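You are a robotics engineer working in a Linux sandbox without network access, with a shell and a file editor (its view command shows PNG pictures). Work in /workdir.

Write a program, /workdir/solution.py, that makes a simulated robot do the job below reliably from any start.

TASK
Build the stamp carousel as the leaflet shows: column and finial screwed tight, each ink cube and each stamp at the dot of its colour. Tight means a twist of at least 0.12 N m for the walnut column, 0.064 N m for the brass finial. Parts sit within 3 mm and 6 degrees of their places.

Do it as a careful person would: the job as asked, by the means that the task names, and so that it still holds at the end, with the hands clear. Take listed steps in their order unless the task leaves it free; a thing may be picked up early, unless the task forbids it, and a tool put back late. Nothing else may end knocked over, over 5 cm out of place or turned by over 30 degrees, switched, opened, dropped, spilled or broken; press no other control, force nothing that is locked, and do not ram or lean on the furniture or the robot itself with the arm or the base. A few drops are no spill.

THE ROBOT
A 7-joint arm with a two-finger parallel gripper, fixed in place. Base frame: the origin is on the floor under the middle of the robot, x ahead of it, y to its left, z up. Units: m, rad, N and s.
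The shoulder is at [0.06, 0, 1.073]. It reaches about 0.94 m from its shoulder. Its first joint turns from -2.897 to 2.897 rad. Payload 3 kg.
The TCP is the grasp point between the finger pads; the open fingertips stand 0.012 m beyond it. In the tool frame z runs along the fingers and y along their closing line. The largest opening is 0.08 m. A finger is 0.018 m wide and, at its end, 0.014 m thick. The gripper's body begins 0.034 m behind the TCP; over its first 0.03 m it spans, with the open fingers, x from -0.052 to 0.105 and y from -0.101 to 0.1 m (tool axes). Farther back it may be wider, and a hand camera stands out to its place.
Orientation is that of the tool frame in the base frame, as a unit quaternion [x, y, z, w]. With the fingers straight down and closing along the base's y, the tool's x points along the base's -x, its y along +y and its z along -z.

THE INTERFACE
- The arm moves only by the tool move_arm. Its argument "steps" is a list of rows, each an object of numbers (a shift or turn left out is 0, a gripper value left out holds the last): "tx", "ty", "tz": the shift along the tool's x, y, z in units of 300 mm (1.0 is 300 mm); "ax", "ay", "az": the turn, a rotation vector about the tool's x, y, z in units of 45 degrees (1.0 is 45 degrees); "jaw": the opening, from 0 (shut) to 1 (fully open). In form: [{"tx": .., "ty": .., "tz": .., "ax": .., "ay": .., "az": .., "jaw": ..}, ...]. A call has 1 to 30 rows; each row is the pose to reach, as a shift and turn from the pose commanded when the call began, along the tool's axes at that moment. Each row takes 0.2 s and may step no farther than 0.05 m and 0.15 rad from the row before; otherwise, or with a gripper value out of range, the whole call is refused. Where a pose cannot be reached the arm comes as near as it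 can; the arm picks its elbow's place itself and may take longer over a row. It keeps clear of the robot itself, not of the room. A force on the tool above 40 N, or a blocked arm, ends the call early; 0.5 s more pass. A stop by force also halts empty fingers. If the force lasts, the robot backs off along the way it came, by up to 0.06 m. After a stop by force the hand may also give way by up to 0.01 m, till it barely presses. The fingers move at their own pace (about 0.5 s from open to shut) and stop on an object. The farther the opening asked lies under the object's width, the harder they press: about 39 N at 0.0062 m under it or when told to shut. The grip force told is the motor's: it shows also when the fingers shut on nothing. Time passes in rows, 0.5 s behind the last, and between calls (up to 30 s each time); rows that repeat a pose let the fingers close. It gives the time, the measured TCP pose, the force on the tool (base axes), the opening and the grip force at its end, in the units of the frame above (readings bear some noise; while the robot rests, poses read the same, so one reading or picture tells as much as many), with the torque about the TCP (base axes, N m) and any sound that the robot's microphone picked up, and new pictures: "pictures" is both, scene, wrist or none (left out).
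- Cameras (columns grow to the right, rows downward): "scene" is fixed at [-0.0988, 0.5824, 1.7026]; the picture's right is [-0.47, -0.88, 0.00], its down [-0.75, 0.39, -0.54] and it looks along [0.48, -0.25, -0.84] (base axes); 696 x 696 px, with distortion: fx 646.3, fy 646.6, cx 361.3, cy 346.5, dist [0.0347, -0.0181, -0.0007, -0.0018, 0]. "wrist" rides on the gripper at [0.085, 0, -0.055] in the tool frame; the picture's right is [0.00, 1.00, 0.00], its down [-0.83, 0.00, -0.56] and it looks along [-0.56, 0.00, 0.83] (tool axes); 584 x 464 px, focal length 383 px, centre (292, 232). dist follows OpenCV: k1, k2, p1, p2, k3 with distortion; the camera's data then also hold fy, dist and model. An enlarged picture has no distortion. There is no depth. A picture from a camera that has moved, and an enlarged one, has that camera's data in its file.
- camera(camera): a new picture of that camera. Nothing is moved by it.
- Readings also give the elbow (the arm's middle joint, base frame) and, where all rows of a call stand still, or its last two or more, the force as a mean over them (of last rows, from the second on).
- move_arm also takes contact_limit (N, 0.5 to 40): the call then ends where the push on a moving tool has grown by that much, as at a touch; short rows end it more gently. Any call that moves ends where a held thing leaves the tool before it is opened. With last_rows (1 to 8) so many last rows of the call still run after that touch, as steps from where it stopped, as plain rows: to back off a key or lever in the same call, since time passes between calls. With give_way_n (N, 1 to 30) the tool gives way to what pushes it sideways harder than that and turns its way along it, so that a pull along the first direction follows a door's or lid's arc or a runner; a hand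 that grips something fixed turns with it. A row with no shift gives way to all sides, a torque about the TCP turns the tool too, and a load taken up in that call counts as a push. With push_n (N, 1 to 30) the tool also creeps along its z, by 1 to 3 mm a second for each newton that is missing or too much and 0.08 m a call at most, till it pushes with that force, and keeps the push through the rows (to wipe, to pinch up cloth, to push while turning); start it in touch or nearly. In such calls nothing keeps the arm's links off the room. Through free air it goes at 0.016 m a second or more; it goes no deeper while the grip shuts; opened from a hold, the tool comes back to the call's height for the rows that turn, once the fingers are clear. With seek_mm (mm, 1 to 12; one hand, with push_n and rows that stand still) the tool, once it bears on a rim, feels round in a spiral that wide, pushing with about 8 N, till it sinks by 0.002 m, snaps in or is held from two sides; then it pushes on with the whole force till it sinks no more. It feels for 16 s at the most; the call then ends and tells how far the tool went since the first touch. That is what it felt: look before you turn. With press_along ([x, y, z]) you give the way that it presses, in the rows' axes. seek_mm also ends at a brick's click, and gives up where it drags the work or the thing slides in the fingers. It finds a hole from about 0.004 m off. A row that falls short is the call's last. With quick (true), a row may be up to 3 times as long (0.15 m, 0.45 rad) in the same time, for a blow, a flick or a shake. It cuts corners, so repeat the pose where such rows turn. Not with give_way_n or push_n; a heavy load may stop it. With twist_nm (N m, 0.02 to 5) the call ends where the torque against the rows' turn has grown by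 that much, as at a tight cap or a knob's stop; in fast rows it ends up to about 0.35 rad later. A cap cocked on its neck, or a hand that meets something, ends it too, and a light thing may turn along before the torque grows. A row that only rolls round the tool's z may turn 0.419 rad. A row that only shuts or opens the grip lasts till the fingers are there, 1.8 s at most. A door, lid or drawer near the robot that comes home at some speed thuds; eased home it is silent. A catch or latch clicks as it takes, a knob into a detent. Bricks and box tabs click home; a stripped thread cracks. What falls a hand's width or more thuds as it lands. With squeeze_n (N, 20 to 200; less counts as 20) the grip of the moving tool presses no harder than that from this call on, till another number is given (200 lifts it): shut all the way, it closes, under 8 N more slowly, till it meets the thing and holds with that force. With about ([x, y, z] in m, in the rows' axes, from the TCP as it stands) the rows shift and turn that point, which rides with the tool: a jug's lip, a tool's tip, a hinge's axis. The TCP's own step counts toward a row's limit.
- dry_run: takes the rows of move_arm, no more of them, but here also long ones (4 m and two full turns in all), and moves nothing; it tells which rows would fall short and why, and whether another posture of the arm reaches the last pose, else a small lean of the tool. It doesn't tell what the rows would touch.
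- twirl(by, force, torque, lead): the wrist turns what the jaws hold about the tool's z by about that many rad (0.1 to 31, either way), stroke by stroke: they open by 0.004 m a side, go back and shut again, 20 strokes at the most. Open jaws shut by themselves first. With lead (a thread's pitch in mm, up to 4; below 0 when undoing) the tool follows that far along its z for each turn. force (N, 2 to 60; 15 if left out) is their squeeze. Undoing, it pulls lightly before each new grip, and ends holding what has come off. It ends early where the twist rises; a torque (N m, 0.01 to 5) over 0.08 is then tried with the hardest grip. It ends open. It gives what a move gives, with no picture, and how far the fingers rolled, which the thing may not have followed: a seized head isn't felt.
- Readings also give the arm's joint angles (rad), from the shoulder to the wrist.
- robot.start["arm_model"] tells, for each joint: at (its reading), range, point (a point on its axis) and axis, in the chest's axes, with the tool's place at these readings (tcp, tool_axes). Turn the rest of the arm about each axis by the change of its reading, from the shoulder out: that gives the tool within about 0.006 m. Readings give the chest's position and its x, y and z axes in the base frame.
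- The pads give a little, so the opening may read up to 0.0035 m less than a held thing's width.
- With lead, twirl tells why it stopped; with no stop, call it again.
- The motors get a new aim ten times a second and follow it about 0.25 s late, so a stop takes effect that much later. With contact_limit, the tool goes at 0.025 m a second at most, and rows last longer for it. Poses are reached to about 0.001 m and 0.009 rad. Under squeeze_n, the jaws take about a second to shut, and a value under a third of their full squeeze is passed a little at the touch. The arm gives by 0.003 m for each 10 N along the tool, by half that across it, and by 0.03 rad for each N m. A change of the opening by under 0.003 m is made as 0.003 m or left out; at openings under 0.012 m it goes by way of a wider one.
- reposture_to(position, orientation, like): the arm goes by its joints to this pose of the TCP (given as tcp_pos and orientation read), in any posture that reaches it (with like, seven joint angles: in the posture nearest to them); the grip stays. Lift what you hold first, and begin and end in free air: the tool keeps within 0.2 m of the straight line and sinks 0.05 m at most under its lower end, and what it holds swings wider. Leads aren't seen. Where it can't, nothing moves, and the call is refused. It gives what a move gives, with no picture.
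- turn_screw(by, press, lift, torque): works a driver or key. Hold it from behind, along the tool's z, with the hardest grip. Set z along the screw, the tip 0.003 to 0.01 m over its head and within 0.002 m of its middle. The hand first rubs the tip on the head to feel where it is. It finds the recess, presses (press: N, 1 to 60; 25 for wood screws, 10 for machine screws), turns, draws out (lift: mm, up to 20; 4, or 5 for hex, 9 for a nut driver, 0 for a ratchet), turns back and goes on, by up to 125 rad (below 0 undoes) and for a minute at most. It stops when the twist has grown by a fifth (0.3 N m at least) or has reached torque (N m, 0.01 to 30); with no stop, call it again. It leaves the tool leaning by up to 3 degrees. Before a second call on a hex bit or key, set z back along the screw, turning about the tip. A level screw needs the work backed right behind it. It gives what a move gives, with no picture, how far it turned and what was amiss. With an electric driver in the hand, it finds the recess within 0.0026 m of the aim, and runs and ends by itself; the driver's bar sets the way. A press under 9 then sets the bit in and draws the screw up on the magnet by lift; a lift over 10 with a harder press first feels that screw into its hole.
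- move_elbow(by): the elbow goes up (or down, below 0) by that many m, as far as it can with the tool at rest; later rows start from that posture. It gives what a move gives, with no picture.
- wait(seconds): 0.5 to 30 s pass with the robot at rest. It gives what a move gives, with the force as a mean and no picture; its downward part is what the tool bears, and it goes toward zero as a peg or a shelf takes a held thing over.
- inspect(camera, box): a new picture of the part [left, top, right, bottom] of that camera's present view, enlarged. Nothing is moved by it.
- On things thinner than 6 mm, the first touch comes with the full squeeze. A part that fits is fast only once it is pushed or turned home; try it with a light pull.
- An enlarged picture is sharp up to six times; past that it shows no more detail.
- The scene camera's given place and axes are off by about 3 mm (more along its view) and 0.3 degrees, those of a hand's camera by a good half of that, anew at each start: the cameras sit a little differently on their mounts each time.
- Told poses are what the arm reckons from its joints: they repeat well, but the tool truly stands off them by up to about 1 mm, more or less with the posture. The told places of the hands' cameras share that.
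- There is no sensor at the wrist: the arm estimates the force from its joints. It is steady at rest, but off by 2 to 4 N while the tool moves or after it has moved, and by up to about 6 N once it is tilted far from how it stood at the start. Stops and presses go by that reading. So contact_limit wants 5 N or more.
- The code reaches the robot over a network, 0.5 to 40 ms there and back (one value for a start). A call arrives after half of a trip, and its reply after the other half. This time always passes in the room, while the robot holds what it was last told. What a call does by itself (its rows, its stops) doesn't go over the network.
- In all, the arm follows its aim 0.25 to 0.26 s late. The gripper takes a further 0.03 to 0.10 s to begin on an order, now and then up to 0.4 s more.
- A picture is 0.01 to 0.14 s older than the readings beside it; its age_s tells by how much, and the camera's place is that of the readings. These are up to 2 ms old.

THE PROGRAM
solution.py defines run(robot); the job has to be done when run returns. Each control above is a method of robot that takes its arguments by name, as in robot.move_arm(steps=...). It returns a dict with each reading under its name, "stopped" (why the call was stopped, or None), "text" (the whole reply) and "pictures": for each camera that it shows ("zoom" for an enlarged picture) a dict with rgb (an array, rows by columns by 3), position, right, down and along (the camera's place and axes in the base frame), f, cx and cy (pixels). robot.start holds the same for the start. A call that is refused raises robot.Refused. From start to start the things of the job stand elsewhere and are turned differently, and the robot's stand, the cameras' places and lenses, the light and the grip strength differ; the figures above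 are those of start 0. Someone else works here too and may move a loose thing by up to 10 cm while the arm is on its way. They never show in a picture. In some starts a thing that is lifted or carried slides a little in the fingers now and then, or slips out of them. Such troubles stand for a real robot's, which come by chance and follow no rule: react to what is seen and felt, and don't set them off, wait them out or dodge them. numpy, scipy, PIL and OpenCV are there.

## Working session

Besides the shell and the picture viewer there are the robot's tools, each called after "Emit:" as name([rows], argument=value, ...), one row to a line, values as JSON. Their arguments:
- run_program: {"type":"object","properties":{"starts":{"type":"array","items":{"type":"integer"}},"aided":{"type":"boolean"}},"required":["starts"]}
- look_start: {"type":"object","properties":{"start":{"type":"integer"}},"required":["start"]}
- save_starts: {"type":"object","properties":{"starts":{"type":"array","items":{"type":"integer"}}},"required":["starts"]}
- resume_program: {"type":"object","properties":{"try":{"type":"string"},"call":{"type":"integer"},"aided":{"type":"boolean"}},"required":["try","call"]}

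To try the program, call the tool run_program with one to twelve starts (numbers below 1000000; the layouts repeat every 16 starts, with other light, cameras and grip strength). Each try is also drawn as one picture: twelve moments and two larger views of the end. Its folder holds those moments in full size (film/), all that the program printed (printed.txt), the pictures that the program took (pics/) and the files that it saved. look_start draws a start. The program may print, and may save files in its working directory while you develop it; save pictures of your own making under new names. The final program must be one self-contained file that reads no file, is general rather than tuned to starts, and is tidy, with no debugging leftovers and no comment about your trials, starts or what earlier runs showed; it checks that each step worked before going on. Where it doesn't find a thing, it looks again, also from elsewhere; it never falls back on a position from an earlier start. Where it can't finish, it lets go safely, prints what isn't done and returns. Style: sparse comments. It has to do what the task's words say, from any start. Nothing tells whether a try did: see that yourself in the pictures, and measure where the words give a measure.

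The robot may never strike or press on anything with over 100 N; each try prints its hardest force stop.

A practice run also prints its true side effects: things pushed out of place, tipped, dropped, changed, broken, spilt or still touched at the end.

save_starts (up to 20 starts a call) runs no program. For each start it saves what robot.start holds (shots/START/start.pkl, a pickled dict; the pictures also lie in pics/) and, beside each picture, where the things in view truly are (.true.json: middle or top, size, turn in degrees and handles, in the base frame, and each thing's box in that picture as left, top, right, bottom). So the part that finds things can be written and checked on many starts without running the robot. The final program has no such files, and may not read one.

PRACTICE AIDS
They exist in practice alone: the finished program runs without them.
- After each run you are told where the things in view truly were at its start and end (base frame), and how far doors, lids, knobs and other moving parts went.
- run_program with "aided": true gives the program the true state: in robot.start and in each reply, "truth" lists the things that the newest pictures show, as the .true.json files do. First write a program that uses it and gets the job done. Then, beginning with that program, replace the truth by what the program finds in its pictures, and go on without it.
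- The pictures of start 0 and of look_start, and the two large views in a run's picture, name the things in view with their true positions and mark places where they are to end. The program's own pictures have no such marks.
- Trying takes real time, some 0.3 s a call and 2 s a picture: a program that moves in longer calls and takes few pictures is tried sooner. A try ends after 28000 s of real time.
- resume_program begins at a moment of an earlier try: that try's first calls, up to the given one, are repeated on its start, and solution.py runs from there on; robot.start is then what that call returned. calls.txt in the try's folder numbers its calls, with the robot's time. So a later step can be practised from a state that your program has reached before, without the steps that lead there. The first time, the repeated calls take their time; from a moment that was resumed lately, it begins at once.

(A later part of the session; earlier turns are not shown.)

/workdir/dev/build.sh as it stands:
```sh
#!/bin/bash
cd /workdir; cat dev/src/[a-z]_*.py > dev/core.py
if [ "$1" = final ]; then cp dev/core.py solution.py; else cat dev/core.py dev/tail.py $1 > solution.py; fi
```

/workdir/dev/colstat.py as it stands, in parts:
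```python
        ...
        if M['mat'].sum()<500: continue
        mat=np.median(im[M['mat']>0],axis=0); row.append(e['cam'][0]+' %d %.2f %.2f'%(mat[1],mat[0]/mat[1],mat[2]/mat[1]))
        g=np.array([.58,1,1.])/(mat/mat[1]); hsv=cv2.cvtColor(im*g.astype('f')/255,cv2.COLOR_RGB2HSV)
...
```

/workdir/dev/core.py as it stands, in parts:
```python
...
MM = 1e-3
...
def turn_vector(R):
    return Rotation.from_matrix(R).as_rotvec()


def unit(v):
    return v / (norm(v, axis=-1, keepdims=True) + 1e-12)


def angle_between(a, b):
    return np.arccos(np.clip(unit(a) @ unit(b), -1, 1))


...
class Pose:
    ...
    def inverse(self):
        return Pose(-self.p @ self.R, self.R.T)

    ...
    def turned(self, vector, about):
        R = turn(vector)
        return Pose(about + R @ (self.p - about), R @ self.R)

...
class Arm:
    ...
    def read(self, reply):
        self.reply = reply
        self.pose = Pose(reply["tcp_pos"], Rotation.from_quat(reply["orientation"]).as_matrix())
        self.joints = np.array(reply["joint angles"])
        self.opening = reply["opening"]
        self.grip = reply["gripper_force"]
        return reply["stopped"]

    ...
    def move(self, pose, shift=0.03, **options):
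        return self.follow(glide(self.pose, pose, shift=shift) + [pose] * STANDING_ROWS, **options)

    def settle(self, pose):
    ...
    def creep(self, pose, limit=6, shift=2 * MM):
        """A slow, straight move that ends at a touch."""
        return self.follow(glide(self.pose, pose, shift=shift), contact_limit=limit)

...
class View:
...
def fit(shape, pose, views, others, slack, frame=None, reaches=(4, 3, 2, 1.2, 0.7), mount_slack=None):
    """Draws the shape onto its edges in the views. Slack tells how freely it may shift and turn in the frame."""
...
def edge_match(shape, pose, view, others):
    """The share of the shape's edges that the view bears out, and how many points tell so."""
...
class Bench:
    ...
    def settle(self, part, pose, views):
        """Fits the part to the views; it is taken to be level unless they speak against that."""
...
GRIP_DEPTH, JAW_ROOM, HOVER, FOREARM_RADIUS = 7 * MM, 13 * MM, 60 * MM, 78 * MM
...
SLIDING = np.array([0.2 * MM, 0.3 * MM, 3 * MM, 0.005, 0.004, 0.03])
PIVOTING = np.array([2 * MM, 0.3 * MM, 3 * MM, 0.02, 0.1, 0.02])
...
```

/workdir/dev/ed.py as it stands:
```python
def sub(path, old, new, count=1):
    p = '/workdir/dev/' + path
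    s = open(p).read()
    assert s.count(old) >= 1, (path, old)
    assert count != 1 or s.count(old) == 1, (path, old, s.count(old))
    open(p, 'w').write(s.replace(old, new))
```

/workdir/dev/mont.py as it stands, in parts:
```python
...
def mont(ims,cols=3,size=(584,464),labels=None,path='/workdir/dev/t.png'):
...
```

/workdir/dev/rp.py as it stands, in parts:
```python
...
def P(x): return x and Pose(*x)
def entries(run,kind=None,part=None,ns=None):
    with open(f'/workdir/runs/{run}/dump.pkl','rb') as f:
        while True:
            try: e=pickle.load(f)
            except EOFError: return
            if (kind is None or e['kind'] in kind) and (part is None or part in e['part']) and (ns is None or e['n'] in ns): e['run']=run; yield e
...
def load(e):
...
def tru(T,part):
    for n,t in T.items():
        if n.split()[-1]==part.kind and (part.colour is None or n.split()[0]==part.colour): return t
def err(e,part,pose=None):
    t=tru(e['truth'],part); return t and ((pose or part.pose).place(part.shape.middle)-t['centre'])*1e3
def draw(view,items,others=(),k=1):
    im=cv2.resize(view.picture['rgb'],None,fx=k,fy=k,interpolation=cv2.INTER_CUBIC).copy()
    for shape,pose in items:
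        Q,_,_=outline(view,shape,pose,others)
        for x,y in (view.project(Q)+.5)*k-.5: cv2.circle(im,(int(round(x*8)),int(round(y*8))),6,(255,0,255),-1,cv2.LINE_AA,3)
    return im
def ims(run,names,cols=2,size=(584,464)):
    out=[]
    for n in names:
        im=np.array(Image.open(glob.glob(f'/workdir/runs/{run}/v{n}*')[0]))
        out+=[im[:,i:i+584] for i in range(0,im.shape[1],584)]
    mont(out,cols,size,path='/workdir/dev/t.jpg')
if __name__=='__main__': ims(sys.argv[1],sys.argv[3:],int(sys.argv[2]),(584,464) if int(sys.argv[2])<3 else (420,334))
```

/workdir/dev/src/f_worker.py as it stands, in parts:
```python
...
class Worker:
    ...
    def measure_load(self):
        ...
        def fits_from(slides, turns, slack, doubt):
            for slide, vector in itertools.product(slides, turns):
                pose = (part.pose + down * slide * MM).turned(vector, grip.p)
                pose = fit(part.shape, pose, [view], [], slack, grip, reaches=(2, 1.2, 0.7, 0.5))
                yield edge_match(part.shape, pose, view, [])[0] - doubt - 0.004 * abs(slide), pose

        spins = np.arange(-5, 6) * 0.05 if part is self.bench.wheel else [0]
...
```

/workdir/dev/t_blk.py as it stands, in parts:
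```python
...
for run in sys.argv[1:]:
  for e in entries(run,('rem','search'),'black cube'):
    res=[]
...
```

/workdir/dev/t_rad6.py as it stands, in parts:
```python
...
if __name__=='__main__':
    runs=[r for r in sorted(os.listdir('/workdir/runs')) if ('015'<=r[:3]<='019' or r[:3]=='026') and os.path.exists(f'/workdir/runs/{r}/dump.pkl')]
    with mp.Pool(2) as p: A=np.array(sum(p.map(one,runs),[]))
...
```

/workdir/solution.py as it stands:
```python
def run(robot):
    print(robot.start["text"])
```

Emit:
resume_program(try="029_start48072", call=203)

```text
start 48072: the program ran to its end; ended at 291 s after 0 calls; force stops 1, the hardest at 40 N; side effects: ink green is still touched; picture: runs/035_start48072/film.png
truly, at the start (base frame, m): carousel foot middle [0.24, 0.581, 0.764], turned 0.0 degrees; red ink cube middle [0.105, 0.586, 0.759], turned 8.0 degrees; green ink cube middle [0.039, 0.42, 0.755], turned 59.0 degrees; blue ink cube middle [0.105, 0.656, 0.759], turned 8.0 degrees; black ink cube middle [0.105, 0.511, 0.759], turned -6.0 degrees; notched wheel middle [-0.112, 0.606, 0.759], turned 60.0 degrees; pink flower stamp middle [0.55, 0.646, 0.781], turned 0.0 degrees; orange flower stamp middle [0.455, 0.491, 0.781], turned 0.0 degrees; yellow flower stamp middle [0.518, 0.59, 0.781], turned -107.0 degrees; green flower stamp middle [0.527, 0.45, 0.781], turned -33.0 degrees; blue flower stamp middle [0.487, 0.678, 0.781], turned -30.0 degrees; purple flower stamp middle [0.448, 0.595, 0.781], turned -143.0 degrees; walnut column middle [0.375, 0.641, 0.811], turned 0.0 degrees; brass finial middle [0.397, 0.537, 0.759], turned -62.0 degrees; teal craft board middle [0.24, 0.571, 0.751], turned 0.0 degrees
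truly, at the end (base frame, m): carousel foot middle [0.24, 0.581, 0.764], turned 0.0 degrees; green ink cube middle [0.284, 0.537, 0.772], turned 90.0 degrees; notched wheel middle [-0.112, 0.606, 0.759], turned 60.0 degrees; pink flower stamp middle [0.55, 0.646, 0.781], turned 0.0 degrees; orange flower stamp middle [0.455, 0.491, 0.781], turned 0.0 degrees; yellow flower stamp middle [0.518, 0.59, 0.781], turned -107.0 degrees; green flower stamp middle [0.527, 0.45, 0.781], turned -33.0 degrees; blue flower stamp middle [0.487, 0.678, 0.781], turned -30.0 degrees; purple flower stamp middle [0.448, 0.595, 0.781], turned -143.0 degrees; walnut column middle [0.375, 0.641, 0.811], turned 0.0 degrees; brass finial middle [0.397, 0.537, 0.759], turned -62.0 degrees; teal craft board middle [0.24, 0.571, 0.751], turned 0.0 degrees; leaflet middle [0.26, 0.932, 0.873], turned 5.0 degrees
clock: 291.5
tcp_pos: [0.2841, 0.5363, 0.7821]
orientation: [-0.705, 0.71, -0.003, -0.003]
contact_force: [0.4, -1.0, -0.7]
torque: [0.3, 0.07, 0.37]
opening: 0.0312
gripper_force: 28.6
joint angles: [0.681, 0.66, 0.473, 2.046, -0.552, 0.569, -0.019]
elbow: [0.232, 0.1881, 1.2781]
joints allow a turn about the tool's z of: [3.142, -4.014]
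chest position: [0.0, -0.0001, 1.073]
chest axes: [[1.0, 0.0, 0.0], [0.0, 1.0, 0.0001], [0.0, -0.0001, 1.0]]
stops so far: 1, the hardest at 40 N
stopped in row 7: the force on the tool passed its limit at 40 N (the readings are from after the stop); the commanded pose is now the measured one
```

```bash
cd /workdir && dev/build.sh final && cat > dev/t_slide.py <<'E'
from rp import *
import json
e=next(entries('030_start48072',('load',),'black cube'))
B,part,V=load(e); v0=V[0]
tool0=P(e['tool']); in_hand=P(e['in_hand']); mount=tool0.inverse()@v0.told
print('in hand',in_hand.p*1e3)
out=[]
for name in ('080_zoom','086_zoom','137_zoom'):
    d='/workdir/runs/029_start48072/pics/'+name
    pic=dict(json.load(open(d+'.json')),rgb=np.array(Image.open(d+'.png').convert('RGB')))
    tool=View(pic,v0.camera).told@mount.inverse()
    view=View(pic,v0.camera,(v0.fingers[0],tool))
    base=tool@in_hand
    grip,jaw=tool@Pose(Z*GRIP_DEPTH),tool.R[:,1]; down=unit(jaw*jaw[2]-Z) if name!='086_zoom' else tool.axis
    res=[]
    def go(slides,turns,slack,doubt,tag):
        for slide,vec in itertools.product(slides,turns):
            pose=(base+down*slide*MM).turned(vec,grip.p)
            pose=fit(part.shape,pose,[view],[],slack,grip,reaches=(2,1.2,.7,.5))
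            m=edge_match(part.shape,pose,view,[])[0]; ih=tool.inverse()@pose
            res.append((m-doubt-.004*abs(slide),m,tag,slide,np.round(np.degrees(vec@jaw)),(ih.p-in_hand.p)*1e3,np.degrees(turn_vector(ih.R@in_hand.R.T)),pose))
    go((0,3,6,9,-3),[np.zeros(3)],SLIDING,0,'slide')
    for r in res: print(name,'%.2f %.2f'%r[:2],*r[2:-1])
    a=max(res,key=lambda r:r[0]); res=[]
    go((0,4,8),np.outer(np.arange(-5,6)*.08,jaw),PIVOTING,.1,'pivot')
    for r in sorted(res,key=lambda r:-r[0])[:6]: print(name,'%.2f %.2f'%r[:2],*r[2:-1])
    b=max(res,key=lambda r:r[0])
    view.picture=dict(pic,rgb=((pic['rgb']/255)**.5*255).astype(np.uint8))
    out+=[draw(view,[(part.shape,a[-1])]),draw(view,[(part.shape,b[-1])])]
mont(out,2,(584,464),path='/workdir/dev/t.jpg')
E
cd dev && python3 t_slide.py
```

```text
in hand [-0.3  0.  20.8]
080_zoom 0.40 0.40 slide 0 0.0 [-0.   0.  -2.1] [-0.  -0.   0.4]
080_zoom 0.49 0.51 slide 3 0.0 [-0.   0.1  5.5] [-0.  -0.   0.6]
080_zoom 0.49 0.51 slide 6 0.0 [-0.   0.1  5.5] [-0.  -0.   0.6]
080_zoom 0.28 0.32 slide 9 0.0 [-0.   0.1  7.5] [-0.   0.   0.5]
080_zoom 0.39 0.40 slide -3 0.0 [-0.   0.  -2.1] [-0.   0.   0.4]
080_zoom 0.55 0.65 pivot 0 18.0 [3.9 0.2 0.3] [-0.3 20.9  0.1]
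080_zoom 0.53 0.63 pivot 0 23.0 [ 5.3  0.1 -0.8] [-0.3 22.   0.1]
080_zoom 0.48 0.60 pivot 4 -5.0 [0.3 0.1 5.4] [-0.2 -2.1  0.2]
080_zoom 0.47 0.60 pivot 8 -5.0 [-1.8  0.3  6.7] [-0.3 -5.7  0.2]
080_zoom 0.46 0.59 pivot 8 -9.0 [-2.4  0.2  7.1] [-0.2 -6.3  0.3]
080_zoom 0.45 0.57 pivot 4 0.0 [0.8 0.1 5. ] [-0.2 -1.3  0.2]
086_zoom 0.45 0.45 slide 0 0.0 [-0.   0.1 -1.6] [-0.  -0.   0.5]
086_zoom 0.42 0.43 slide 3 0.0 [-0.   0.1  3.9] [-0.  -0.   0.5]
086_zoom 0.51 0.53 slide 6 0.0 [-0.   0.1  5.5] [-0.   0.   0.7]
086_zoom 0.44 0.47 slide 9 0.0 [-0.   0.3  7. ] [-0.1 -0.   2. ]
086_zoom 0.47 0.48 slide -3 0.0 [-0.   0.1 -2.4] [-0.   0.   0.5]
086_zoom 0.57 0.71 pivot 8 0.0 [-0.5  0.4  6. ] [-0.5 -3.4  0.2]
086_zoom 0.56 0.68 pivot 4 0.0 [1.1 0.3 4.3] [-0.5 -2.8  0.4]
086_zoom 0.53 0.66 pivot 8 -5.0 [-0.9  0.2  6.2] [-0.3 -4.3  0.2]
086_zoom 0.52 0.66 pivot 8 -14.0 [-1.1  0.3  6.1] [-0.5 -5.4  0.3]
086_zoom 0.52 0.66 pivot 8 -9.0 [-1.   0.2  6.3] [-0.3 -4.5  0.2]
086_zoom 0.50 0.61 pivot 4 -9.0 [1.2 0.2 3.6] [-0.3 -5.1  0.3]
137_zoom 0.64 0.64 slide 0 0.0 [0.  0.1 1.6] [-0.  -0.   0.5]
137_zoom 0.63 0.64 slide 3 0.0 [0.  0.1 1.6] [-0.  -0.1  0.5]
137_zoom 0.21 0.23 slide 6 0.0 [-0.   0.   4.9] [-0.  -0.   0.4]
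137_zoom 0.12 0.16 slide 9 0.0 [0.  0.1 8.6] [-0.  -0.   0.7]
137_zoom 0.35 0.36 slide -3 0.0 [-0.   0.1 -5.5] [ 0.   0.  -0.1]
137_zoom 0.61 0.71 pivot 0 -9.0 [-1.4  0.2  2.5] [-0.2 -3.7  0.3]
137_zoom 0.60 0.72 pivot 4 -5.0 [-1.5  0.2  2.6] [-0.3 -3.8  0.3]
137_zoom 0.60 0.72 pivot 4 -14.0 [-1.7  0.2  2.7] [-0.3 -4.1  0.3]
137_zoom 0.60 0.72 pivot 4 -9.0 [-1.6  0.2  2.7] [-0.3 -4.   0.3]
137_zoom 0.57 0.67 pivot 0 0.0 [0.4 0.1 1.4] [-0.3 -0.5  0.2]
137_zoom 0.57 0.67 pivot 0 -5.0 [0.3 0.1 1.4] [-0.3 -0.6  0.2]
```

View /workdir/dev/t.jpg

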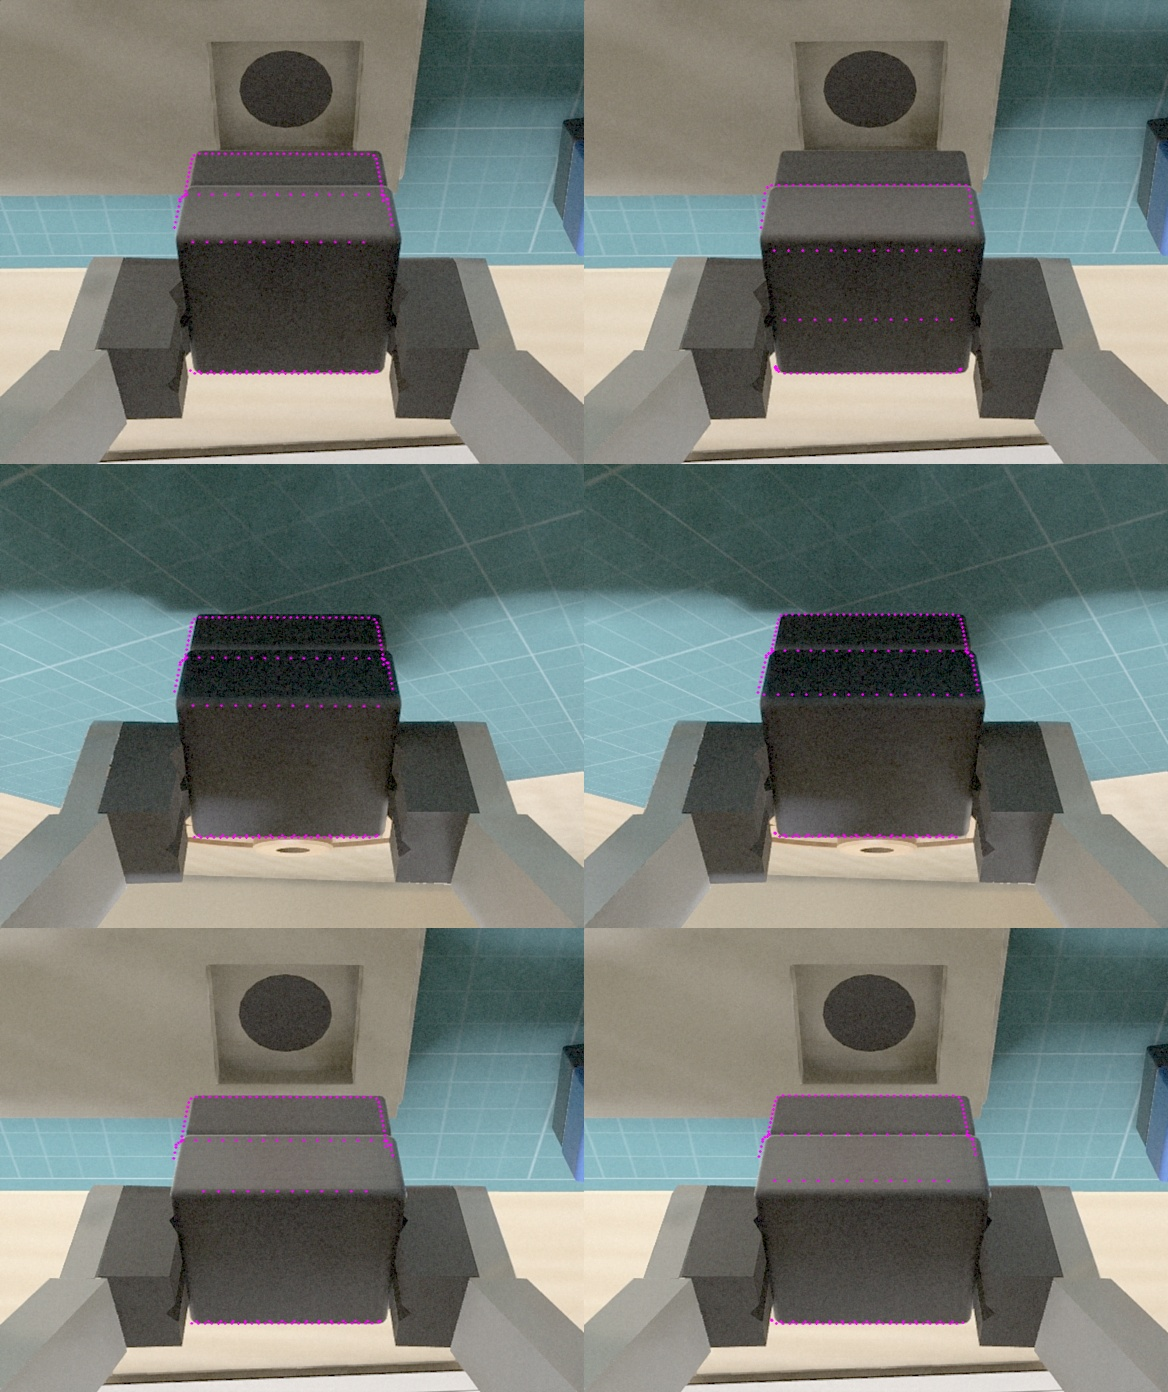

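```bash
cd /workdir/dev && nproc && cat > t_load.py <<'E'
from rp import *
import os, multiprocessing as mp
def one(run):
    out=[]
    try: es=list(entries(run,('load',)))
    except Exception as x: return out
    for e in es:
        try: B,part,V=load(e)
        except Exception as x: continue
        view=V[0]; tool=P(e['tool']); ih0=P(e['in_hand']); base=tool@ih0
        grip,jaw=tool@Pose(Z*GRIP_DEPTH),tool.R[:,1]; down=unit(jaw*jaw[2]-Z)
        res=[]
        def go(slides,turns,slack,tag):
            for slide,vec in itertools.product(slides,turns):
                pose=(base+down*slide*MM).turned(vec,grip.p)
                pose=fit(part.shape,pose,[view],[],slack,grip,reaches=(2,1.2,.7,.5))
                m=edge_match(part.shape,pose,view,[])[0]; ih=tool.inverse()@pose
                res.append(dict(m=m,tag=tag,slide=slide,d=(ih.p-ih0.p)*1e3,piv=angle_between(pose.axis,base.axis),tilt=pose.tilt,pose=(pose.p,pose.R),err=err(e,part,pose)))
        spins=np.arange(-5,6)*.05 if part.kind=='wheel' else [0]
        go((0,3,6,9,-3),np.outer(spins,tool.axis),SLIDING,0)
        if max(r['m']-.004*abs(r['slide']) for r in res)<.65: go((0,4,8),np.outer(np.arange(-5,6)*.08,jaw),PIVOTING,1)
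        t=tru(e['truth'],part)
        out.append(dict(run=run,n=e['n'],part=part.name,res=res,tt=t and t.get('tilt')))
    return out
if __name__=='__main__':
    runs=[r for r in sorted(os.listdir('/workdir/runs')) if os.path.exists(f'/workdir/runs/{r}/dump.pkl')]
    print(len(runs))
    with mp.Pool(os.cpu_count()) as p: R=sum(p.map(one,runs,1),[])
    pickle.dump(R,open('loads.pk','wb')); print(len(R))
E
OMP_NUM_THREADS=1 OPENBLAS_NUM_THREADS=1 timeout 560 python3 t_load.py
```

```text
2
63
1087
```

```bash
cd /workdir/dev && cat > t_load2.py <<'E'
import pickle,numpy as np,collections
np.set_printoptions(precision=1,suppress=True,linewidth=200)
R=pickle.load(open('loads.pk','rb'))
old=lambda r:r['m']-.1*r['tag']-.004*abs(r['slide'])
def new(r,k=.4): return old(r)-k*r['piv']
print(collections.Counter((e['part'].split()[-1],any(r['tag'] for r in e['res'])) for e in R))
f=lambda r:'%s m%.2f piv%4.1f tilt%4.1f d%s'%('SP'[r['tag']],r['m'],np.degrees(r['piv']),np.degrees(r['tilt']),r['d'])
for e in R:
    a=max(e['res'],key=old); b=max(e['res'],key=new); s=max((r for r in e['res'] if not r['tag']),key=old)
    if a['tag'] or b['tag']: print(e['run'],e['n'],e['part'],'tt',e['tt'],'| old',f(a),'| new',f(b) if b is not a else 'same','| slide m%.2f'%s['m'],s['d'])
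print()
for e in R:
    s=max((r for r in e['res'] if not r['tag']),key=old); w=[r for r in e['res'] if r['tag'] and r['piv']>.15]
    if w:
        w=max(w,key=old)
        if -0.08<old(w)-old(s)<=0: print('near',e['run'],e['n'],e['part'],f(s),'|',f(w))
E
python3 t_load2.py
```

```text
Counter({('stamp', False): 437, ('cube', False): 330, ('finial', False): 101, ('wheel', False): 77, ('column', False): 63, ('cube', True): 28, ('finial', True): 23, ('stamp', True): 15, ('wheel', True): 10, ('column', True): 3})
013_start2 1533 orange stamp tt 2 | old P m0.78 piv 1.4 tilt 1.4 d[-1.   0.9  0.6] | new same | slide m0.62 [-0.   0.5 -0.7]
013_start9 1459 wheel tt 3 | old P m0.77 piv 2.8 tilt 2.8 d[ 0.6  0.2 -0.5] | new same | slide m0.59 [ 0.   0.1 -1.3]
015_start1 90 blue cube tt 1 | old P m0.77 piv 2.0 tilt 2.1 d[-2.5  0.3  1.2] | new same | slide m0.60 [ 0.   0.  -0.1]
015_start1 574 blue stamp tt 1 | old P m0.87 piv 1.2 tilt 1.4 d[-1.3  1.5 -0.5] | new same | slide m0.56 [ 0.   0.5 -1.2]
015_start3 594 green stamp tt 18 | old P m0.24 piv22.8 tilt22.6 d[-20.6  -0.3  -4.3] | new S m0.14 piv 0.0 tilt 0.2 d[-0.   0.   0.1] | slide m0.14 [-0.   0.   0.1]
016_start14 367 brass finial tt 85 | old P m0.85 piv11.2 tilt85.1 d[-0.9 -0.5  4.4] | new same | slide m0.57 [0.  0.1 2.1]
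019_start12 72 black cube tt 0 | old P m0.69 piv 1.3 tilt 1.4 d[-1.6 -0.3  0.8] | new P m0.69 piv 1.2 tilt 1.3 d[-1.5 -0.3  0.8] | slide m0.56 [ 0.  -0.  -0.1]
019_start12 288 blue cube tt 0 | old P m0.76 piv 0.4 tilt 0.4 d[-1.8 -0.2  0.8] | new same | slide m0.62 [-0.   0.  -0.2]
019_start12 846 pink stamp tt 1 | old P m0.77 piv 1.3 tilt 1.3 d[-0.9  1.1  1.3] | new same | slide m0.66 [-0.4  0.5  0.8]
019_start13 140 blue cube tt 0 | old P m0.82 piv 0.7 tilt 0.5 d[ 0.9 -0.2  0.9] | new same | slide m0.62 [0.  0.  1.5]
020_start35 613 purple stamp tt None | old P m0.80 piv 1.5 tilt 1.3 d[-0.4 -1.7  0.2] | new same | slide m0.52 [ 0.  -0.5 -0.1]
020_start35 763 green stamp tt None | old P m0.75 piv 1.5 tilt 1.8 d[-0.8 -1.7 -0.1] | new same | slide m0.51 [-0.  -0.4 -0.7]
020_start37 104 blue cube tt None | old P m0.76 piv 1.1 tilt 1.1 d[-1.8 -0.2  3.5] | new same | slide m0.62 [ 0.  -0.   2.7]
020_start37 142 green cube tt None | old P m0.78 piv 2.2 tilt 2.6 d[-1.1  0.2  4.6] | new P m0.78 piv 2.2 tilt 2.6 d[-1.1  0.2  4.6] | slide m0.53 [-2.8 -0.1  5.8]
022_start3002 224 red cube tt None | old P m0.74 piv 1.2 tilt 1.4 d[-1.8  0.3  1. ] | new P m0.74 piv 0.9 tilt 1.1 d[-1.6  0.3  0.9] | slide m0.63 [ 0.   0.1 -0. ]
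022_start3002 757 blue stamp tt None | old P m0.80 piv 1.6 tilt 1.2 d[-0.5 -1.4 -0.1] | new same | slide m0.56 [-0.  -0.2 -0.7]
022_start5004 124 blue cube tt None | old P m0.78 piv 0.8 tilt 0.9 d[-2.1  0.2  0.8] | new same | slide m0.62 [-0.  -0.  -0.4]
022_start5004 578 brass finial tt None | old P m0.57 piv14.5 tilt14.6 d[ 2.8  0.2 -1.3] | new S m0.47 piv 0.0 tilt 0.2 d[-0.   0.1 -0.8] | slide m0.47 [-0.   0.1 -0.8]
022_start5004 738 brass finial tt None | old P m0.49 piv 8.1 tilt85.2 d[0.9 0.4 2.7] | new S m0.40 piv 0.2 tilt93.3 d[ 1.5 -0.1  2.2] | slide m0.40 [ 1.5 -0.1  2.2]
022_start7006 387 brass finial tt None | old P m0.89 piv 1.5 tilt94.7 d[0.6 0.  2.9] | new same | slide m0.25 [-0. -0. -2.]
023_start13012 326 wheel tt None | old P m0.73 piv 0.1 tilt 0.4 d[-1.7  0.2  1.8] | new same | slide m0.54 [-0.  -0.1  0.2]
023_start13012 461 yellow stamp tt None | old P m0.83 piv 1.4 tilt 1.4 d[-0.7  1.5  0.1] | new same | slide m0.62 [-0.1  0.4 -0.2]
023_start14013 271 walnut column tt None | old P m0.79 piv 0.4 tilt 1.0 d[-1.8  0.8 -0.6] | new same | slide m0.64 [-0.   0.3 -2.8]
023_start14013 738 blue stamp tt None | old P m0.78 piv 1.9 tilt 1.9 d[-1.5 -2.   0.4] | new same | slide m0.33 [ 0.  -0.3 -0.5]
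023_start14013 817 green stamp tt None | old P m0.72 piv 1.9 tilt 0.0 d[-2.  -0.1  1.2] | new P m0.72 piv 0.3 tilt 2.1 d[-1.5 -0.1  0.2] | slide m0.56 [-0.1 -0.4 -2.1]
023_start17000 708 green stamp tt None | old P m0.85 piv 2.0 tilt 1.8 d[-0.1  2.3 -0.3] | new same | slide m0.40 [-0.   0.3 -0.4]
023_start5004 72 black cube tt None | old P m0.71 piv 1.2 tilt 1.2 d[-2.   0.2  1.1] | new same | slide m0.58 [-0.  -0.1 -0. ]
023_start5004 126 blue cube tt None | old P m0.76 piv 0.6 tilt 0.8 d[-2.3  0.   1. ] | new P m0.75 piv 0.3 tilt 0.5 d[-2.2  0.   0.9] | slide m0.57 [-0.  -0.1 -0.2]
023_start5004 165 green cube tt None | old P m0.77 piv27.6 tilt27.7 d[-9.6  0.   0.3] | new S m0.62 piv 0.4 tilt 0.3 d[-0.   0.   0.2] | slide m0.62 [-0.   0.   0.2]
023_start5004 247 red cube tt None | old P m0.77 piv 1.4 tilt 1.2 d[-1.9 -0.1  2.3] | new same | slide m0.63 [0.  0.2 1.2]
026_start35135 166 green cube tt 0 | old P m0.76 piv 1.4 tilt 1.5 d[-2.  -0.2  1. ] | new P m0.76 piv 1.1 tilt 1.2 d[-1.8 -0.2  0.9] | slide m0.62 [-0.  -0.  -0.1]
027_start14 807 purple stamp tt 1 | old P m0.80 piv 1.6 tilt 1.6 d[1.9 0.4 3.1] | new same | slide m0.58 [ 0.  -0.   3.4]
027_start15 379 wheel tt 0 | old P m0.71 piv 0.1 tilt 0.3 d[-1.2 -0.3  1.4] | new same | slide m0.58 [-0.  -0.1  0.4]
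030_start48072 67 black cube tt None | old P m0.72 piv 4.1 tilt 4.2 d[-1.7  0.2  2.1] | new S m0.62 piv 0.1 tilt 0.3 d[0.1 0.  1. ] | slide m0.62 [0.1 0.  1. ]
030_start48072 687 blue stamp tt None | old P m0.83 piv 1.5 tilt 1.7 d[ 0.7 -1.4  0.7] | new same | slide m0.61 [-0.  -0.4  0.8]

near 022_start5004 565 brass finial S m0.52 piv 0.0 tilt 0.5 d[ 0.   0.  -0.1] | P m0.56 piv15.3 tilt15.2 d[ 3.1  0.1 -1.1]
near 022_start5004 571 brass finial S m0.50 piv 0.0 tilt 0.2 d[ 0.   0.1 -0.2] | P m0.58 piv14.8 tilt14.6 d[ 3.1  0.2 -1.1]
near 023_start15014 165 green cube S m0.59 piv 0.1 tilt93.9 d[-4.9  0.1  3.5] | P m0.61 piv 9.7 tilt84.2 d[-0.8  0.   2.1]
```

```bash
cd /workdir && cat > dev/x_low.py <<'E'

def run(robot):
    arm = Arm.__new__(Arm); arm.robot = robot; arm.read(robot.start)
    top = arm.pose
    rng = np.random.default_rng(1)
    offs = [np.zeros(3)] + [np.r_[rng.uniform(-1.0, 1.6), rng.uniform(-1.3, 1.3), 0] * MM for _ in range(34)]
    for i, off in enumerate(offs):
        for shift in (2, 1):
            if i or shift == 1:
                arm.move(arm.pose + Z * (top.p[2] - arm.pose.p[2]), shift=0.01)
                arm.move(top + off, shift=0.01); arm.settle(top + off)
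            before = arm.pose.p
            s = arm.creep(top + off + -Z * 18.5 * MM, 6, shift * MM)
            print(i, shift, np.round((before - top.p) * 1e3, 1), np.round((arm.pose.p - top.p) * 1e3, 1), arm.reply["contact_force"], (s or "")[:64], [l for l in arm.reply["text"].split("\n") if l.startswith("stops")])
E
cat dev/core.py dev/x_low.py > solution.py
```

```text
(no output)
```

Emit:
resume_program(try="029_start48072", call=202)

```text
start 48072: the program ran to its end; ended at 854 s after 391 calls; force stops 0; side effects: ink green is still touched; picture: runs/036_start48072/film.png
truly, at the start (base frame, m): carousel foot middle [0.24, 0.581, 0.764], turned 0.0 degrees; red ink cube middle [0.105, 0.586, 0.759], turned 8.0 degrees; green ink cube middle [0.039, 0.42, 0.755], turned 59.0 degrees; blue ink cube middle [0.105, 0.656, 0.759], turned 8.0 degrees; black ink cube middle [0.105, 0.511, 0.759], turned -6.0 degrees; notched wheel middle [-0.112, 0.606, 0.759], turned 60.0 degrees; pink flower stamp middle [0.55, 0.646, 0.781], turned 0.0 degrees; orange flower stamp middle [0.455, 0.491, 0.781], turned 0.0 degrees; yellow flower stamp middle [0.518, 0.59, 0.781], turned -107.0 degrees; green flower stamp middle [0.527, 0.45, 0.781], turned -33.0 degrees; blue flower stamp middle [0.487, 0.678, 0.781], turned -30.0 degrees; purple flower stamp middle [0.448, 0.595, 0.781], turned -143.0 degrees; walnut column middle [0.375, 0.641, 0.811], turned 0.0 degrees; brass finial middle [0.397, 0.537, 0.759], turned -62.0 degrees; teal craft board middle [0.24, 0.571, 0.751], turned 0.0 degrees
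truly, at the end (base frame, m): carousel foot middle [0.239, 0.581, 0.764], turned -1.0 degrees; green ink cube middle [0.283, 0.537, 0.777], turned 90.0 degrees; blue ink cube middle [0.284, 0.624, 0.771], turned -90.0 degrees; black ink cube middle [0.195, 0.625, 0.771], turned -91.0 degrees; notched wheel middle [-0.112, 0.606, 0.759], turned 60.0 degrees; pink flower stamp middle [0.55, 0.646, 0.781], turned 0.0 degrees; orange flower stamp middle [0.455, 0.491, 0.781], turned 0.0 degrees; yellow flower stamp middle [0.518, 0.59, 0.781], turned -107.0 degrees; green flower stamp middle [0.527, 0.451, 0.781], turned -32.0 degrees; blue flower stamp middle [0.487, 0.678, 0.781], turned -30.0 degrees; purple flower stamp middle [0.448, 0.595, 0.781], turned -143.0 degrees; walnut column middle [0.375, 0.641, 0.811], turned 0.0 degrees; brass finial middle [0.397, 0.537, 0.759], turned -62.0 degrees; teal craft board middle [0.24, 0.571, 0.751], turned 0.0 degrees; leaflet middle [0.26, 0.932, 0.873], turned 5.0 degrees
as wa []
25 2 [-0.5  1.1  0.1] [-0.3  0.7 -3.6] [-0.2, -1.4, 0.0] stopped in row 5: the force on the tool changed by as much as wa []
25 1 [-0.7  0.8  0.3] [ 0.   0.6 -3.5] [-0.5, -1.8, -0.7] stopped in row 7: the force on the tool changed by as much as wa []
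26 2 [0.4 0.6 0.1] [ 1.2  0.7 -3.3] [-0.6, -1.4, 0.1] stopped in row 4: the force on the tool changed by as much as wa []
26 1 [1.3 1.  0.5] [ 0.4  0.8 -3.5] [-0.9, -1.2, 0.2] stopped in row 8: the force on the tool changed by as much as wa []
27 2 [-0.1  1.2  0.4] [ 0.3  0.8 -3.2] [-0.1, -2.2, 0.8] stopped in row 5: the force on the tool changed by as much as wa []
27 1 [-0.7  0.7  0.3] [-0.2  0.6 -3.6] [-0.5, -1.6, -0.7] stopped in row 7: the force on the tool changed by as much as wa []
28 2 [-0.4 -1.   0.1] [ 0.  -0.7 -8.8] [-0.7, -1.4, -0.3] stopped in row 8: the force on the tool changed by as much as wa []
28 1 [-0.7 -0.7  0. ] [-0.2 -1.1 -8.8] [0.4, -1.1, 0.0] stopped in row 13: the force on the tool changed by as much as w []
29 2 [ 1.7  1.5 -0.4] [ 1.   0.5 -2.9] [0.1, -2.2, 0.0] stopped in row 3: the force on the tool changed by as much as wa []
29 1 [1.1 0.9 0.2] [ 2.   1.2 -2.5] [-0.1, -2.6, 0.3] stopped in row 6: the force on the tool changed by as much as wa []
30 2 [ 0.9 -0.1 -0.3] [ 0.8 -0.1 -3.6] [-0.9, -1.8, 0.0] stopped in row 5: the force on the tool changed by as much as wa []
30 1 [ 1.6 -0.1 -0.1] [ 1.5  0.3 -3.2] [0.0, -0.5, 0.6] stopped in row 7: the force on the tool changed by as much as wa []
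31 2 [-0.5 -1.7 -0.2] [-0.1 -1.3 -8.7] [0.6, -1.0, -0.7] stopped in row 8: the force on the tool changed by as much as wa []
31 1 [-0.2 -1.4 -0.1] [ 0.5 -0.9 -8.7] [0.2, -1.1, 0.2] stopped in row 13: the force on the tool changed by as much as w []
32 2 [ 0.5  0.4 -0.1] [ 0.9  0.5 -3. ] [-0.7, -0.8, -0.9] stopped in row 4: the force on the tool changed by as much as wa []
32 1 [0.1 0.8 0.8] [ 0.7  1.4 -2.7] [-1.1, 0.0, -1.1] stopped in row 8: the force on the tool changed by as much as wa []
33 2 [ 0.5 -0.7  0. ] [ 0.5 -0.6 -8.6] [-0.8, -1.5, -0.1] stopped in row 7: the force on the tool changed by as much as wa []
33 1 [ 1.  -0.2 -0.1] [ 0.5 -1.4 -8.8] [-1.7, -1.7, -0.3] stopped in row 11: the force on the tool changed by as much as w []
34 2 [-0.5  0.2  0.3] [-0.2  0.2 -3.3] [-2.1, -1.7, -0.3] stopped in row 4: the force on the tool changed by as much as wa []
34 1 [-0.4  0.1 -0.3] [-0.1  0.3 -3.2] [0.0, -0.2, -1.3] stopped in row 7: the force on the tool changed by as much as wa []
```

```bash
cd /workdir && dev/build.sh final && md5sum solution.py; cat $(ls -d runs/036_*)/printed.txt | cut -c1-190
```

```text
26601f679d074ea78561cb8bafc2e523  solution.py
0 2 [0. 0. 0.] [ 1.   0.  -8.8] [0.3, -0.6, 0.3] stopped in row 7: the force on the tool changed by as much as wa []
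0 1 [0.  0.2 0. ] [ 0.6  0.  -8.8] [0.4, -1.2, 0.5] stopped in row 12: the force on the tool changed by as much as w []
1 2 [-0.1  1.5  0. ] [ 0.2  1.3 -3.2] [-0.3, -2.1, -0.7] stopped in row 4: the force on the tool changed by as much as wa []
1 1 [0.2 1.2 0. ] [ 0.4  0.8 -3.6] [0.6, -0.8, -0.9] stopped in row 7: the force on the tool changed by as much as wa []
2 2 [-0.4  1.6 -0.3] [-0.8  0.9 -2.8] [0.3, -0.4, 0.4] stopped in row 4: the force on the tool changed by as much as wa []
2 1 [-0.7  1.1  0.2] [-0.1  1.  -3.3] [0.3, -0.4, 0.6] stopped in row 6: the force on the tool changed by as much as wa []
3 2 [-0.1 -1.  -0.1] [ 0.5  0.5 -8.6] [0.5, -0.5, 0.2] stopped in row 7: the force on the tool changed by as much as wa []
3 1 [-0.1  0.1  0.5] [ 0.3 -0.5 -8.7] [0.6, -1.7, 1.3] stopped in row 12: the force on the tool changed by as much as w []
4 2 [ 0.8 -0.4 -0.1] [ 1.   0.1 -8.7] [0.0, -0.3, -0.5] stopped in row 8: the force on the tool changed by as much as wa []
4 1 [1.4 0.  0.2] [ 1.2  0.  -8.8] [-0.2, -0.4, -0.8] stopped in row 12: the force on the tool changed by as much as w []
5 2 [ 0.1 -1.1  0.1] [ 1.  -0.7 -8.7] [0.0, 0.6, 0.3] stopped in row 7: the force on the tool changed by as much as wa []
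5 1 [ 0.6 -1.7  0.2] [ 0.4 -0.7 -8.6] [-0.3, -1.1, 0.6] stopped in row 13: the force on the tool changed by as much as w []
6 2 [0.4 0.5 0.2] [ 0.3  0.2 -8.6] [0.1, -0.2, -0.2] stopped in row 7: the force on the tool changed by as much as wa []
6 1 [ 0.8 -0.1  0. ] [ 1.1  0.1 -8.4] [-1.3, -0.4, 0.1] stopped in row 11: the force on the tool changed by as much as w []
7 2 [0.1 0.8 0.3] [-0.3  0.9 -3.4] [0.4, -2.1, 0.9] stopped in row 4: the force on the tool changed by as much as wa []
7 1 [0.2 0.7 0. ] [-0.2  0.6 -3.6] [-1.4, -1.4, 0.1] stopped in row 8: the force on the tool changed by as much as wa []
8 2 [-0.2 -0.1  0. ] [ 0.2  0.3 -3.7] [0.1, -0.2, -0.4] stopped in row 5: the force on the tool changed by as much as wa []
8 1 [-0.2 -0.3  0.3] [ 0.4  0.2 -8.6] [0.8, -1.3, 0.0] stopped in row 12: the force on the tool changed by as much as w []
9 2 [-0.6  0.2  0.3] [ 0.   0.6 -3.7] [-0.2, -1.1, 0.9] stopped in row 5: the force on the tool changed by as much as wa []
9 1 [-0.5  0.   0.2] [-0.3  0.4 -3.7] [0.1, -0.2, 0.0] stopped in row 8: the force on the tool changed by as much as wa []
10 2 [-0.4 -0.7 -0.3] [ 0.4 -0.8 -8.4] [0.7, -1.5, 0.3] stopped in row 7: the force on the tool changed by as much as wa []
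10 1 [-0.8 -0.9  0. ] [ 0.2 -0.3 -8.7] [0.2, -1.2, -0.3] stopped in row 13: the force on the tool changed by as much as w []
11 2 [ 1.  -0.8 -0.1] [ 0.6 -0.5 -8.6] [-1.0, -0.8, -0.5] stopped in row 7: the force on the tool changed by as much as wa []
11 1 [ 0.8 -0.8  0. ] [ 0.7 -0.2 -8.7] [-0.6, -2.0, 0.8] stopped in row 12: the force on the tool changed by as much as w []
12 2 [ 0.3  1.3 -0.1] [ 0.3  2.  -2.6] [-1.2, -1.5, 0.1] stopped in row 4: the force on the tool changed by as much as wa []
12 1 [0.4 1.2 0.3] [ 0.5  1.4 -2.8] [-0.4, -0.1, 0.0] stopped in row 6: the force on the tool changed by as much as wa []
13 2 [ 1.   0.6 -0.3] [ 0.8  0.6 -3.2] [-1.2, -1.7, 1.1] stopped in row 4: the force on the tool changed by as much as wa []
13 1 [1.3 0.7 0. ] [ 1.9  1.1 -3.1] [0.2, -0.6, -1.1] stopped in row 7: the force on the tool changed by as much as wa []
14 2 [ 0.4 -0.2 -0.1] [ 0.  -0.5 -8.7] [0.5, -0.7, 0.4] stopped in row 7: the force on the tool changed by as much as wa []
14 1 [ 0.7 -0.5  0. ] [ 0.5 -0.9 -8.5] [-0.4, -1.9, -0.1] stopped in row 13: the force on the tool changed by as much as w []
15 2 [-0.6  1.  -0.2] [-0.4  1.3 -2.8] [-1.0, -0.9, -0.8] stopped in row 4: the force on the tool changed by as much as wa []
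15 1 [-0.7  1.3 -0.1] [-0.5  1.4 -3. ] [-0.7, -0.5, 0.4] stopped in row 6: the force on the tool changed by as much as wa []
16 2 [ 0.5 -0.9 -0.1] [ 0.  -0.8 -8.5] [-1.2, -1.2, 0.3] stopped in row 8: the force on the tool changed by as much as wa []
16 1 [ 0.7 -0.7 -0.4] [ 0.2 -0.8 -8.6] [-0.8, -0.9, 0.7] stopped in row 13: the force on the tool changed by as much as w []
17 2 [0.7 0.2 0. ] [ 0.7  0.2 -3.8] [-0.5, -0.6, -0.3] stopped in row 4: the force on the tool changed by as much as wa []
17 1 [ 0.7  0.4 -0.2] [ 0.1  0.9 -3.2] [-0.6, -1.3, 0.1] stopped in row 6: the force on the tool changed by as much as wa []
18 2 [0.6 1.1 0. ] [ 0.7  1.2 -3.1] [-1.4, -1.7, 0.0] stopped in row 4: the force on the tool changed by as much as wa []
18 1 [ 0.8  1.3 -0.1] [ 0.9  1.3 -2.9] [-0.6, -1.6, -0.9] stopped in row 6: the force on the tool changed by as much as wa []
19 2 [-1.2  0.3 -0.6] [-0.5  0.8 -3.2] [-0.7, -1.0, 0.1] stopped in row 5: the force on the tool changed by as much as wa []
19 1 [-0.7  0.2 -0.1] [-0.1  0.4 -3.8] [0.4, -1.5, 0.6] stopped in row 8: the force on the tool changed by as much as wa []
20 2 [-0.1 -1.6 -0.2] [ 0.1 -0.7 -8.8] [-1.0, -1.1, 0.6] stopped in row 8: the force on the tool changed by as much as wa []
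20 1 [ 0.3 -1.5  0.1] [ 0.3 -1.  -8.3] [-0.3, -0.6, 0.4] stopped in row 12: the force on the tool changed by as much as w []
21 2 [ 0.6  0.9 -0.1] [ 1.3  1.1 -3.2] [-0.5, -0.6, 0.2] stopped in row 4: the force on the tool changed by as much as wa []
21 1 [ 0.7  0.8 -0.2] [ 0.9  0.6 -3.5] [-0.3, -1.5, -0.3] stopped in row 6: the force on the tool changed by as much as wa []
22 2 [ 0.2 -0.4  0.3] [ 1.2 -0.4 -8.7] [-1.0, -2.3, 0.4] stopped in row 7: the force on the tool changed by as much as wa []
22 1 [ 0.3 -0.9  0. ] [ 0.8 -0.6 -8.7] [-1.3, -1.2, 0.0] stopped in row 14: the force on the tool changed by as much as w []
23 2 [ 0.9 -0.2 -0.1] [ 1.2 -0.1 -8.7] [-0.5, -2.1, 1.0] stopped in row 8: the force on the tool changed by as much as wa []
23 1 [ 1.   0.  -0.4] [ 1.1  0.2 -3.9] [-0.4, -0.6, 0.6] stopped in row 7: the force on the tool changed by as much as wa []
24 2 [-0.3  0.6  0.5] [ 0.4  0.5 -3.4] [-2.7, -4.0, 5.4] stopped in row 5: the force on the tool changed by as much as wa []
24 1 [0.6 1.4 0. ] [ 0.6  0.5 -3.9] [-0.7, -1.8, 0.2] stopped in row 7: the force on the tool changed by as much as wa []
25 2 [-0.5  1.1  0.1] [-0.3  0.7 -3.6] [-0.2, -1.4, 0.0] stopped in row 5: the force on the tool changed by as much as wa []
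25 1 [-0.7  0.8  0.3] [ 0.   0.6 -3.5] [-0.5, -1.8, -0.7] stopped in row 7: the force on the tool changed by as much as wa []
26 2 [0.4 0.6 0.1] [ 1.2  0.7 -3.3] [-0.6, -1.4, 0.1] stopped in row 4: the force on the tool changed by as much as wa []
26 1 [1.3 1.  0.5] [ 0.4  0.8 -3.5] [-0.9, -1.2, 0.2] stopped in row 8: the force on the tool changed by as much as wa []
27 2 [-0.1  1.2  0.4] [ 0.3  0.8 -3.2] [-0.1, -2.2, 0.8] stopped in row 5: the force on the tool changed by as much as wa []
27 1 [-0.7  0.7  0.3] [-0.2  0.6 -3.6] [-0.5, -1.6, -0.7] stopped in row 7: the force on the tool changed by as much as wa []
28 2 [-0.4 -1.   0.1] [ 0.  -0.7 -8.8] [-0.7, -1.4, -0.3] stopped in row 8: the force on the tool changed by as much as wa []
28 1 [-0.7 -0.7  0. ] [-0.2 -1.1 -8.8] [0.4, -1.1, 0.0] stopped in row 13: the force on the tool changed by as much as w []
29 2 [ 1.7  1.5 -0.4] [ 1.   0.5 -2.9] [0.1, -2.2, 0.0] stopped in row 3: the force on the tool changed by as much as wa []
29 1 [1.1 0.9 0.2] [ 2.   1.2 -2.5] [-0.1, -2.6, 0.3] stopped in row 6: the force on the tool changed by as much as wa []
30 2 [ 0.9 -0.1 -0.3] [ 0.8 -0.1 -3.6] [-0.9, -1.8, 0.0] stopped in row 5: the force on the tool changed by as much as wa []
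30 1 [ 1.6 -0.1 -0.1] [ 1.5  0.3 -3.2] [0.0, -0.5, 0.6] stopped in row 7: the force on the tool changed by as much as wa []
31 2 [-0.5 -1.7 -0.2] [-0.1 -1.3 -8.7] [0.6, -1.0, -0.7] stopped in row 8: the force on the tool changed by as much as wa []
31 1 [-0.2 -1.4 -0.1] [ 0.5 -0.9 -8.7] [0.2, -1.1, 0.2] stopped in row 13: the force on the tool changed by as much as w []
32 2 [ 0.5  0.4 -0.1] [ 0.9  0.5 -3. ] [-0.7, -0.8, -0.9] stopped in row 4: the force on the tool changed by as much as wa []
32 1 [0.1 0.8 0.8] [ 0.7  1.4 -2.7] [-1.1, 0.0, -1.1] stopped in row 8: the force on the tool changed by as much as wa []
33 2 [ 0.5 -0.7  0. ] [ 0.5 -0.6 -8.6] [-0.8, -1.5, -0.1] stopped in row 7: the force on the tool changed by as much as wa []
33 1 [ 1.  -0.2 -0.1] [ 0.5 -1.4 -8.8] [-1.7, -1.7, -0.3] stopped in row 11: the force on the tool changed by as much as w []
34 2 [-0.5  0.2  0.3] [-0.2  0.2 -3.3] [-2.1, -1.7, -0.3] stopped in row 4: the force on the tool changed by as much as wa []
34 1 [-0.4  0.1 -0.3] [-0.1  0.3 -3.2] [0.0, -0.2, -1.3] stopped in row 7: the force on the tool changed by as much as wa []
```

```bash
cd /workdir/dev && python3 - <<'E'
from ed import sub
sub('src/f_worker.py','''                yield edge_match(part.shape, pose, view, [])[0] - doubt - 0.004 * abs(slide), pose
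''','''                oddness = doubt + 0.004 * abs(slide) + 0.4 * angle_between(pose.axis, part.pose.axis)
                yield edge_match(part.shape, pose, view, [])[0] - oddness, pose
''')
E
cd /workdir && dev/build.sh final && cp solution.py dev/final_v3.py && diff dev/final_v2.py solution.py; python3 -m py_compile solution.py && md5sum solution.py
```

```text
1540c1540,1541
<                 yield edge_match(part.shape, pose, view, [])[0] - doubt - 0.004 * abs(slide), pose
---
>                 oddness = doubt + 0.004 * abs(slide) + 0.4 * angle_between(pose.axis, part.pose.axis)
>                 yield edge_match(part.shape, pose, view, [])[0] - oddness, pose
a7bd4061f4b79a2f161e190a15a4018c  solution.py
```

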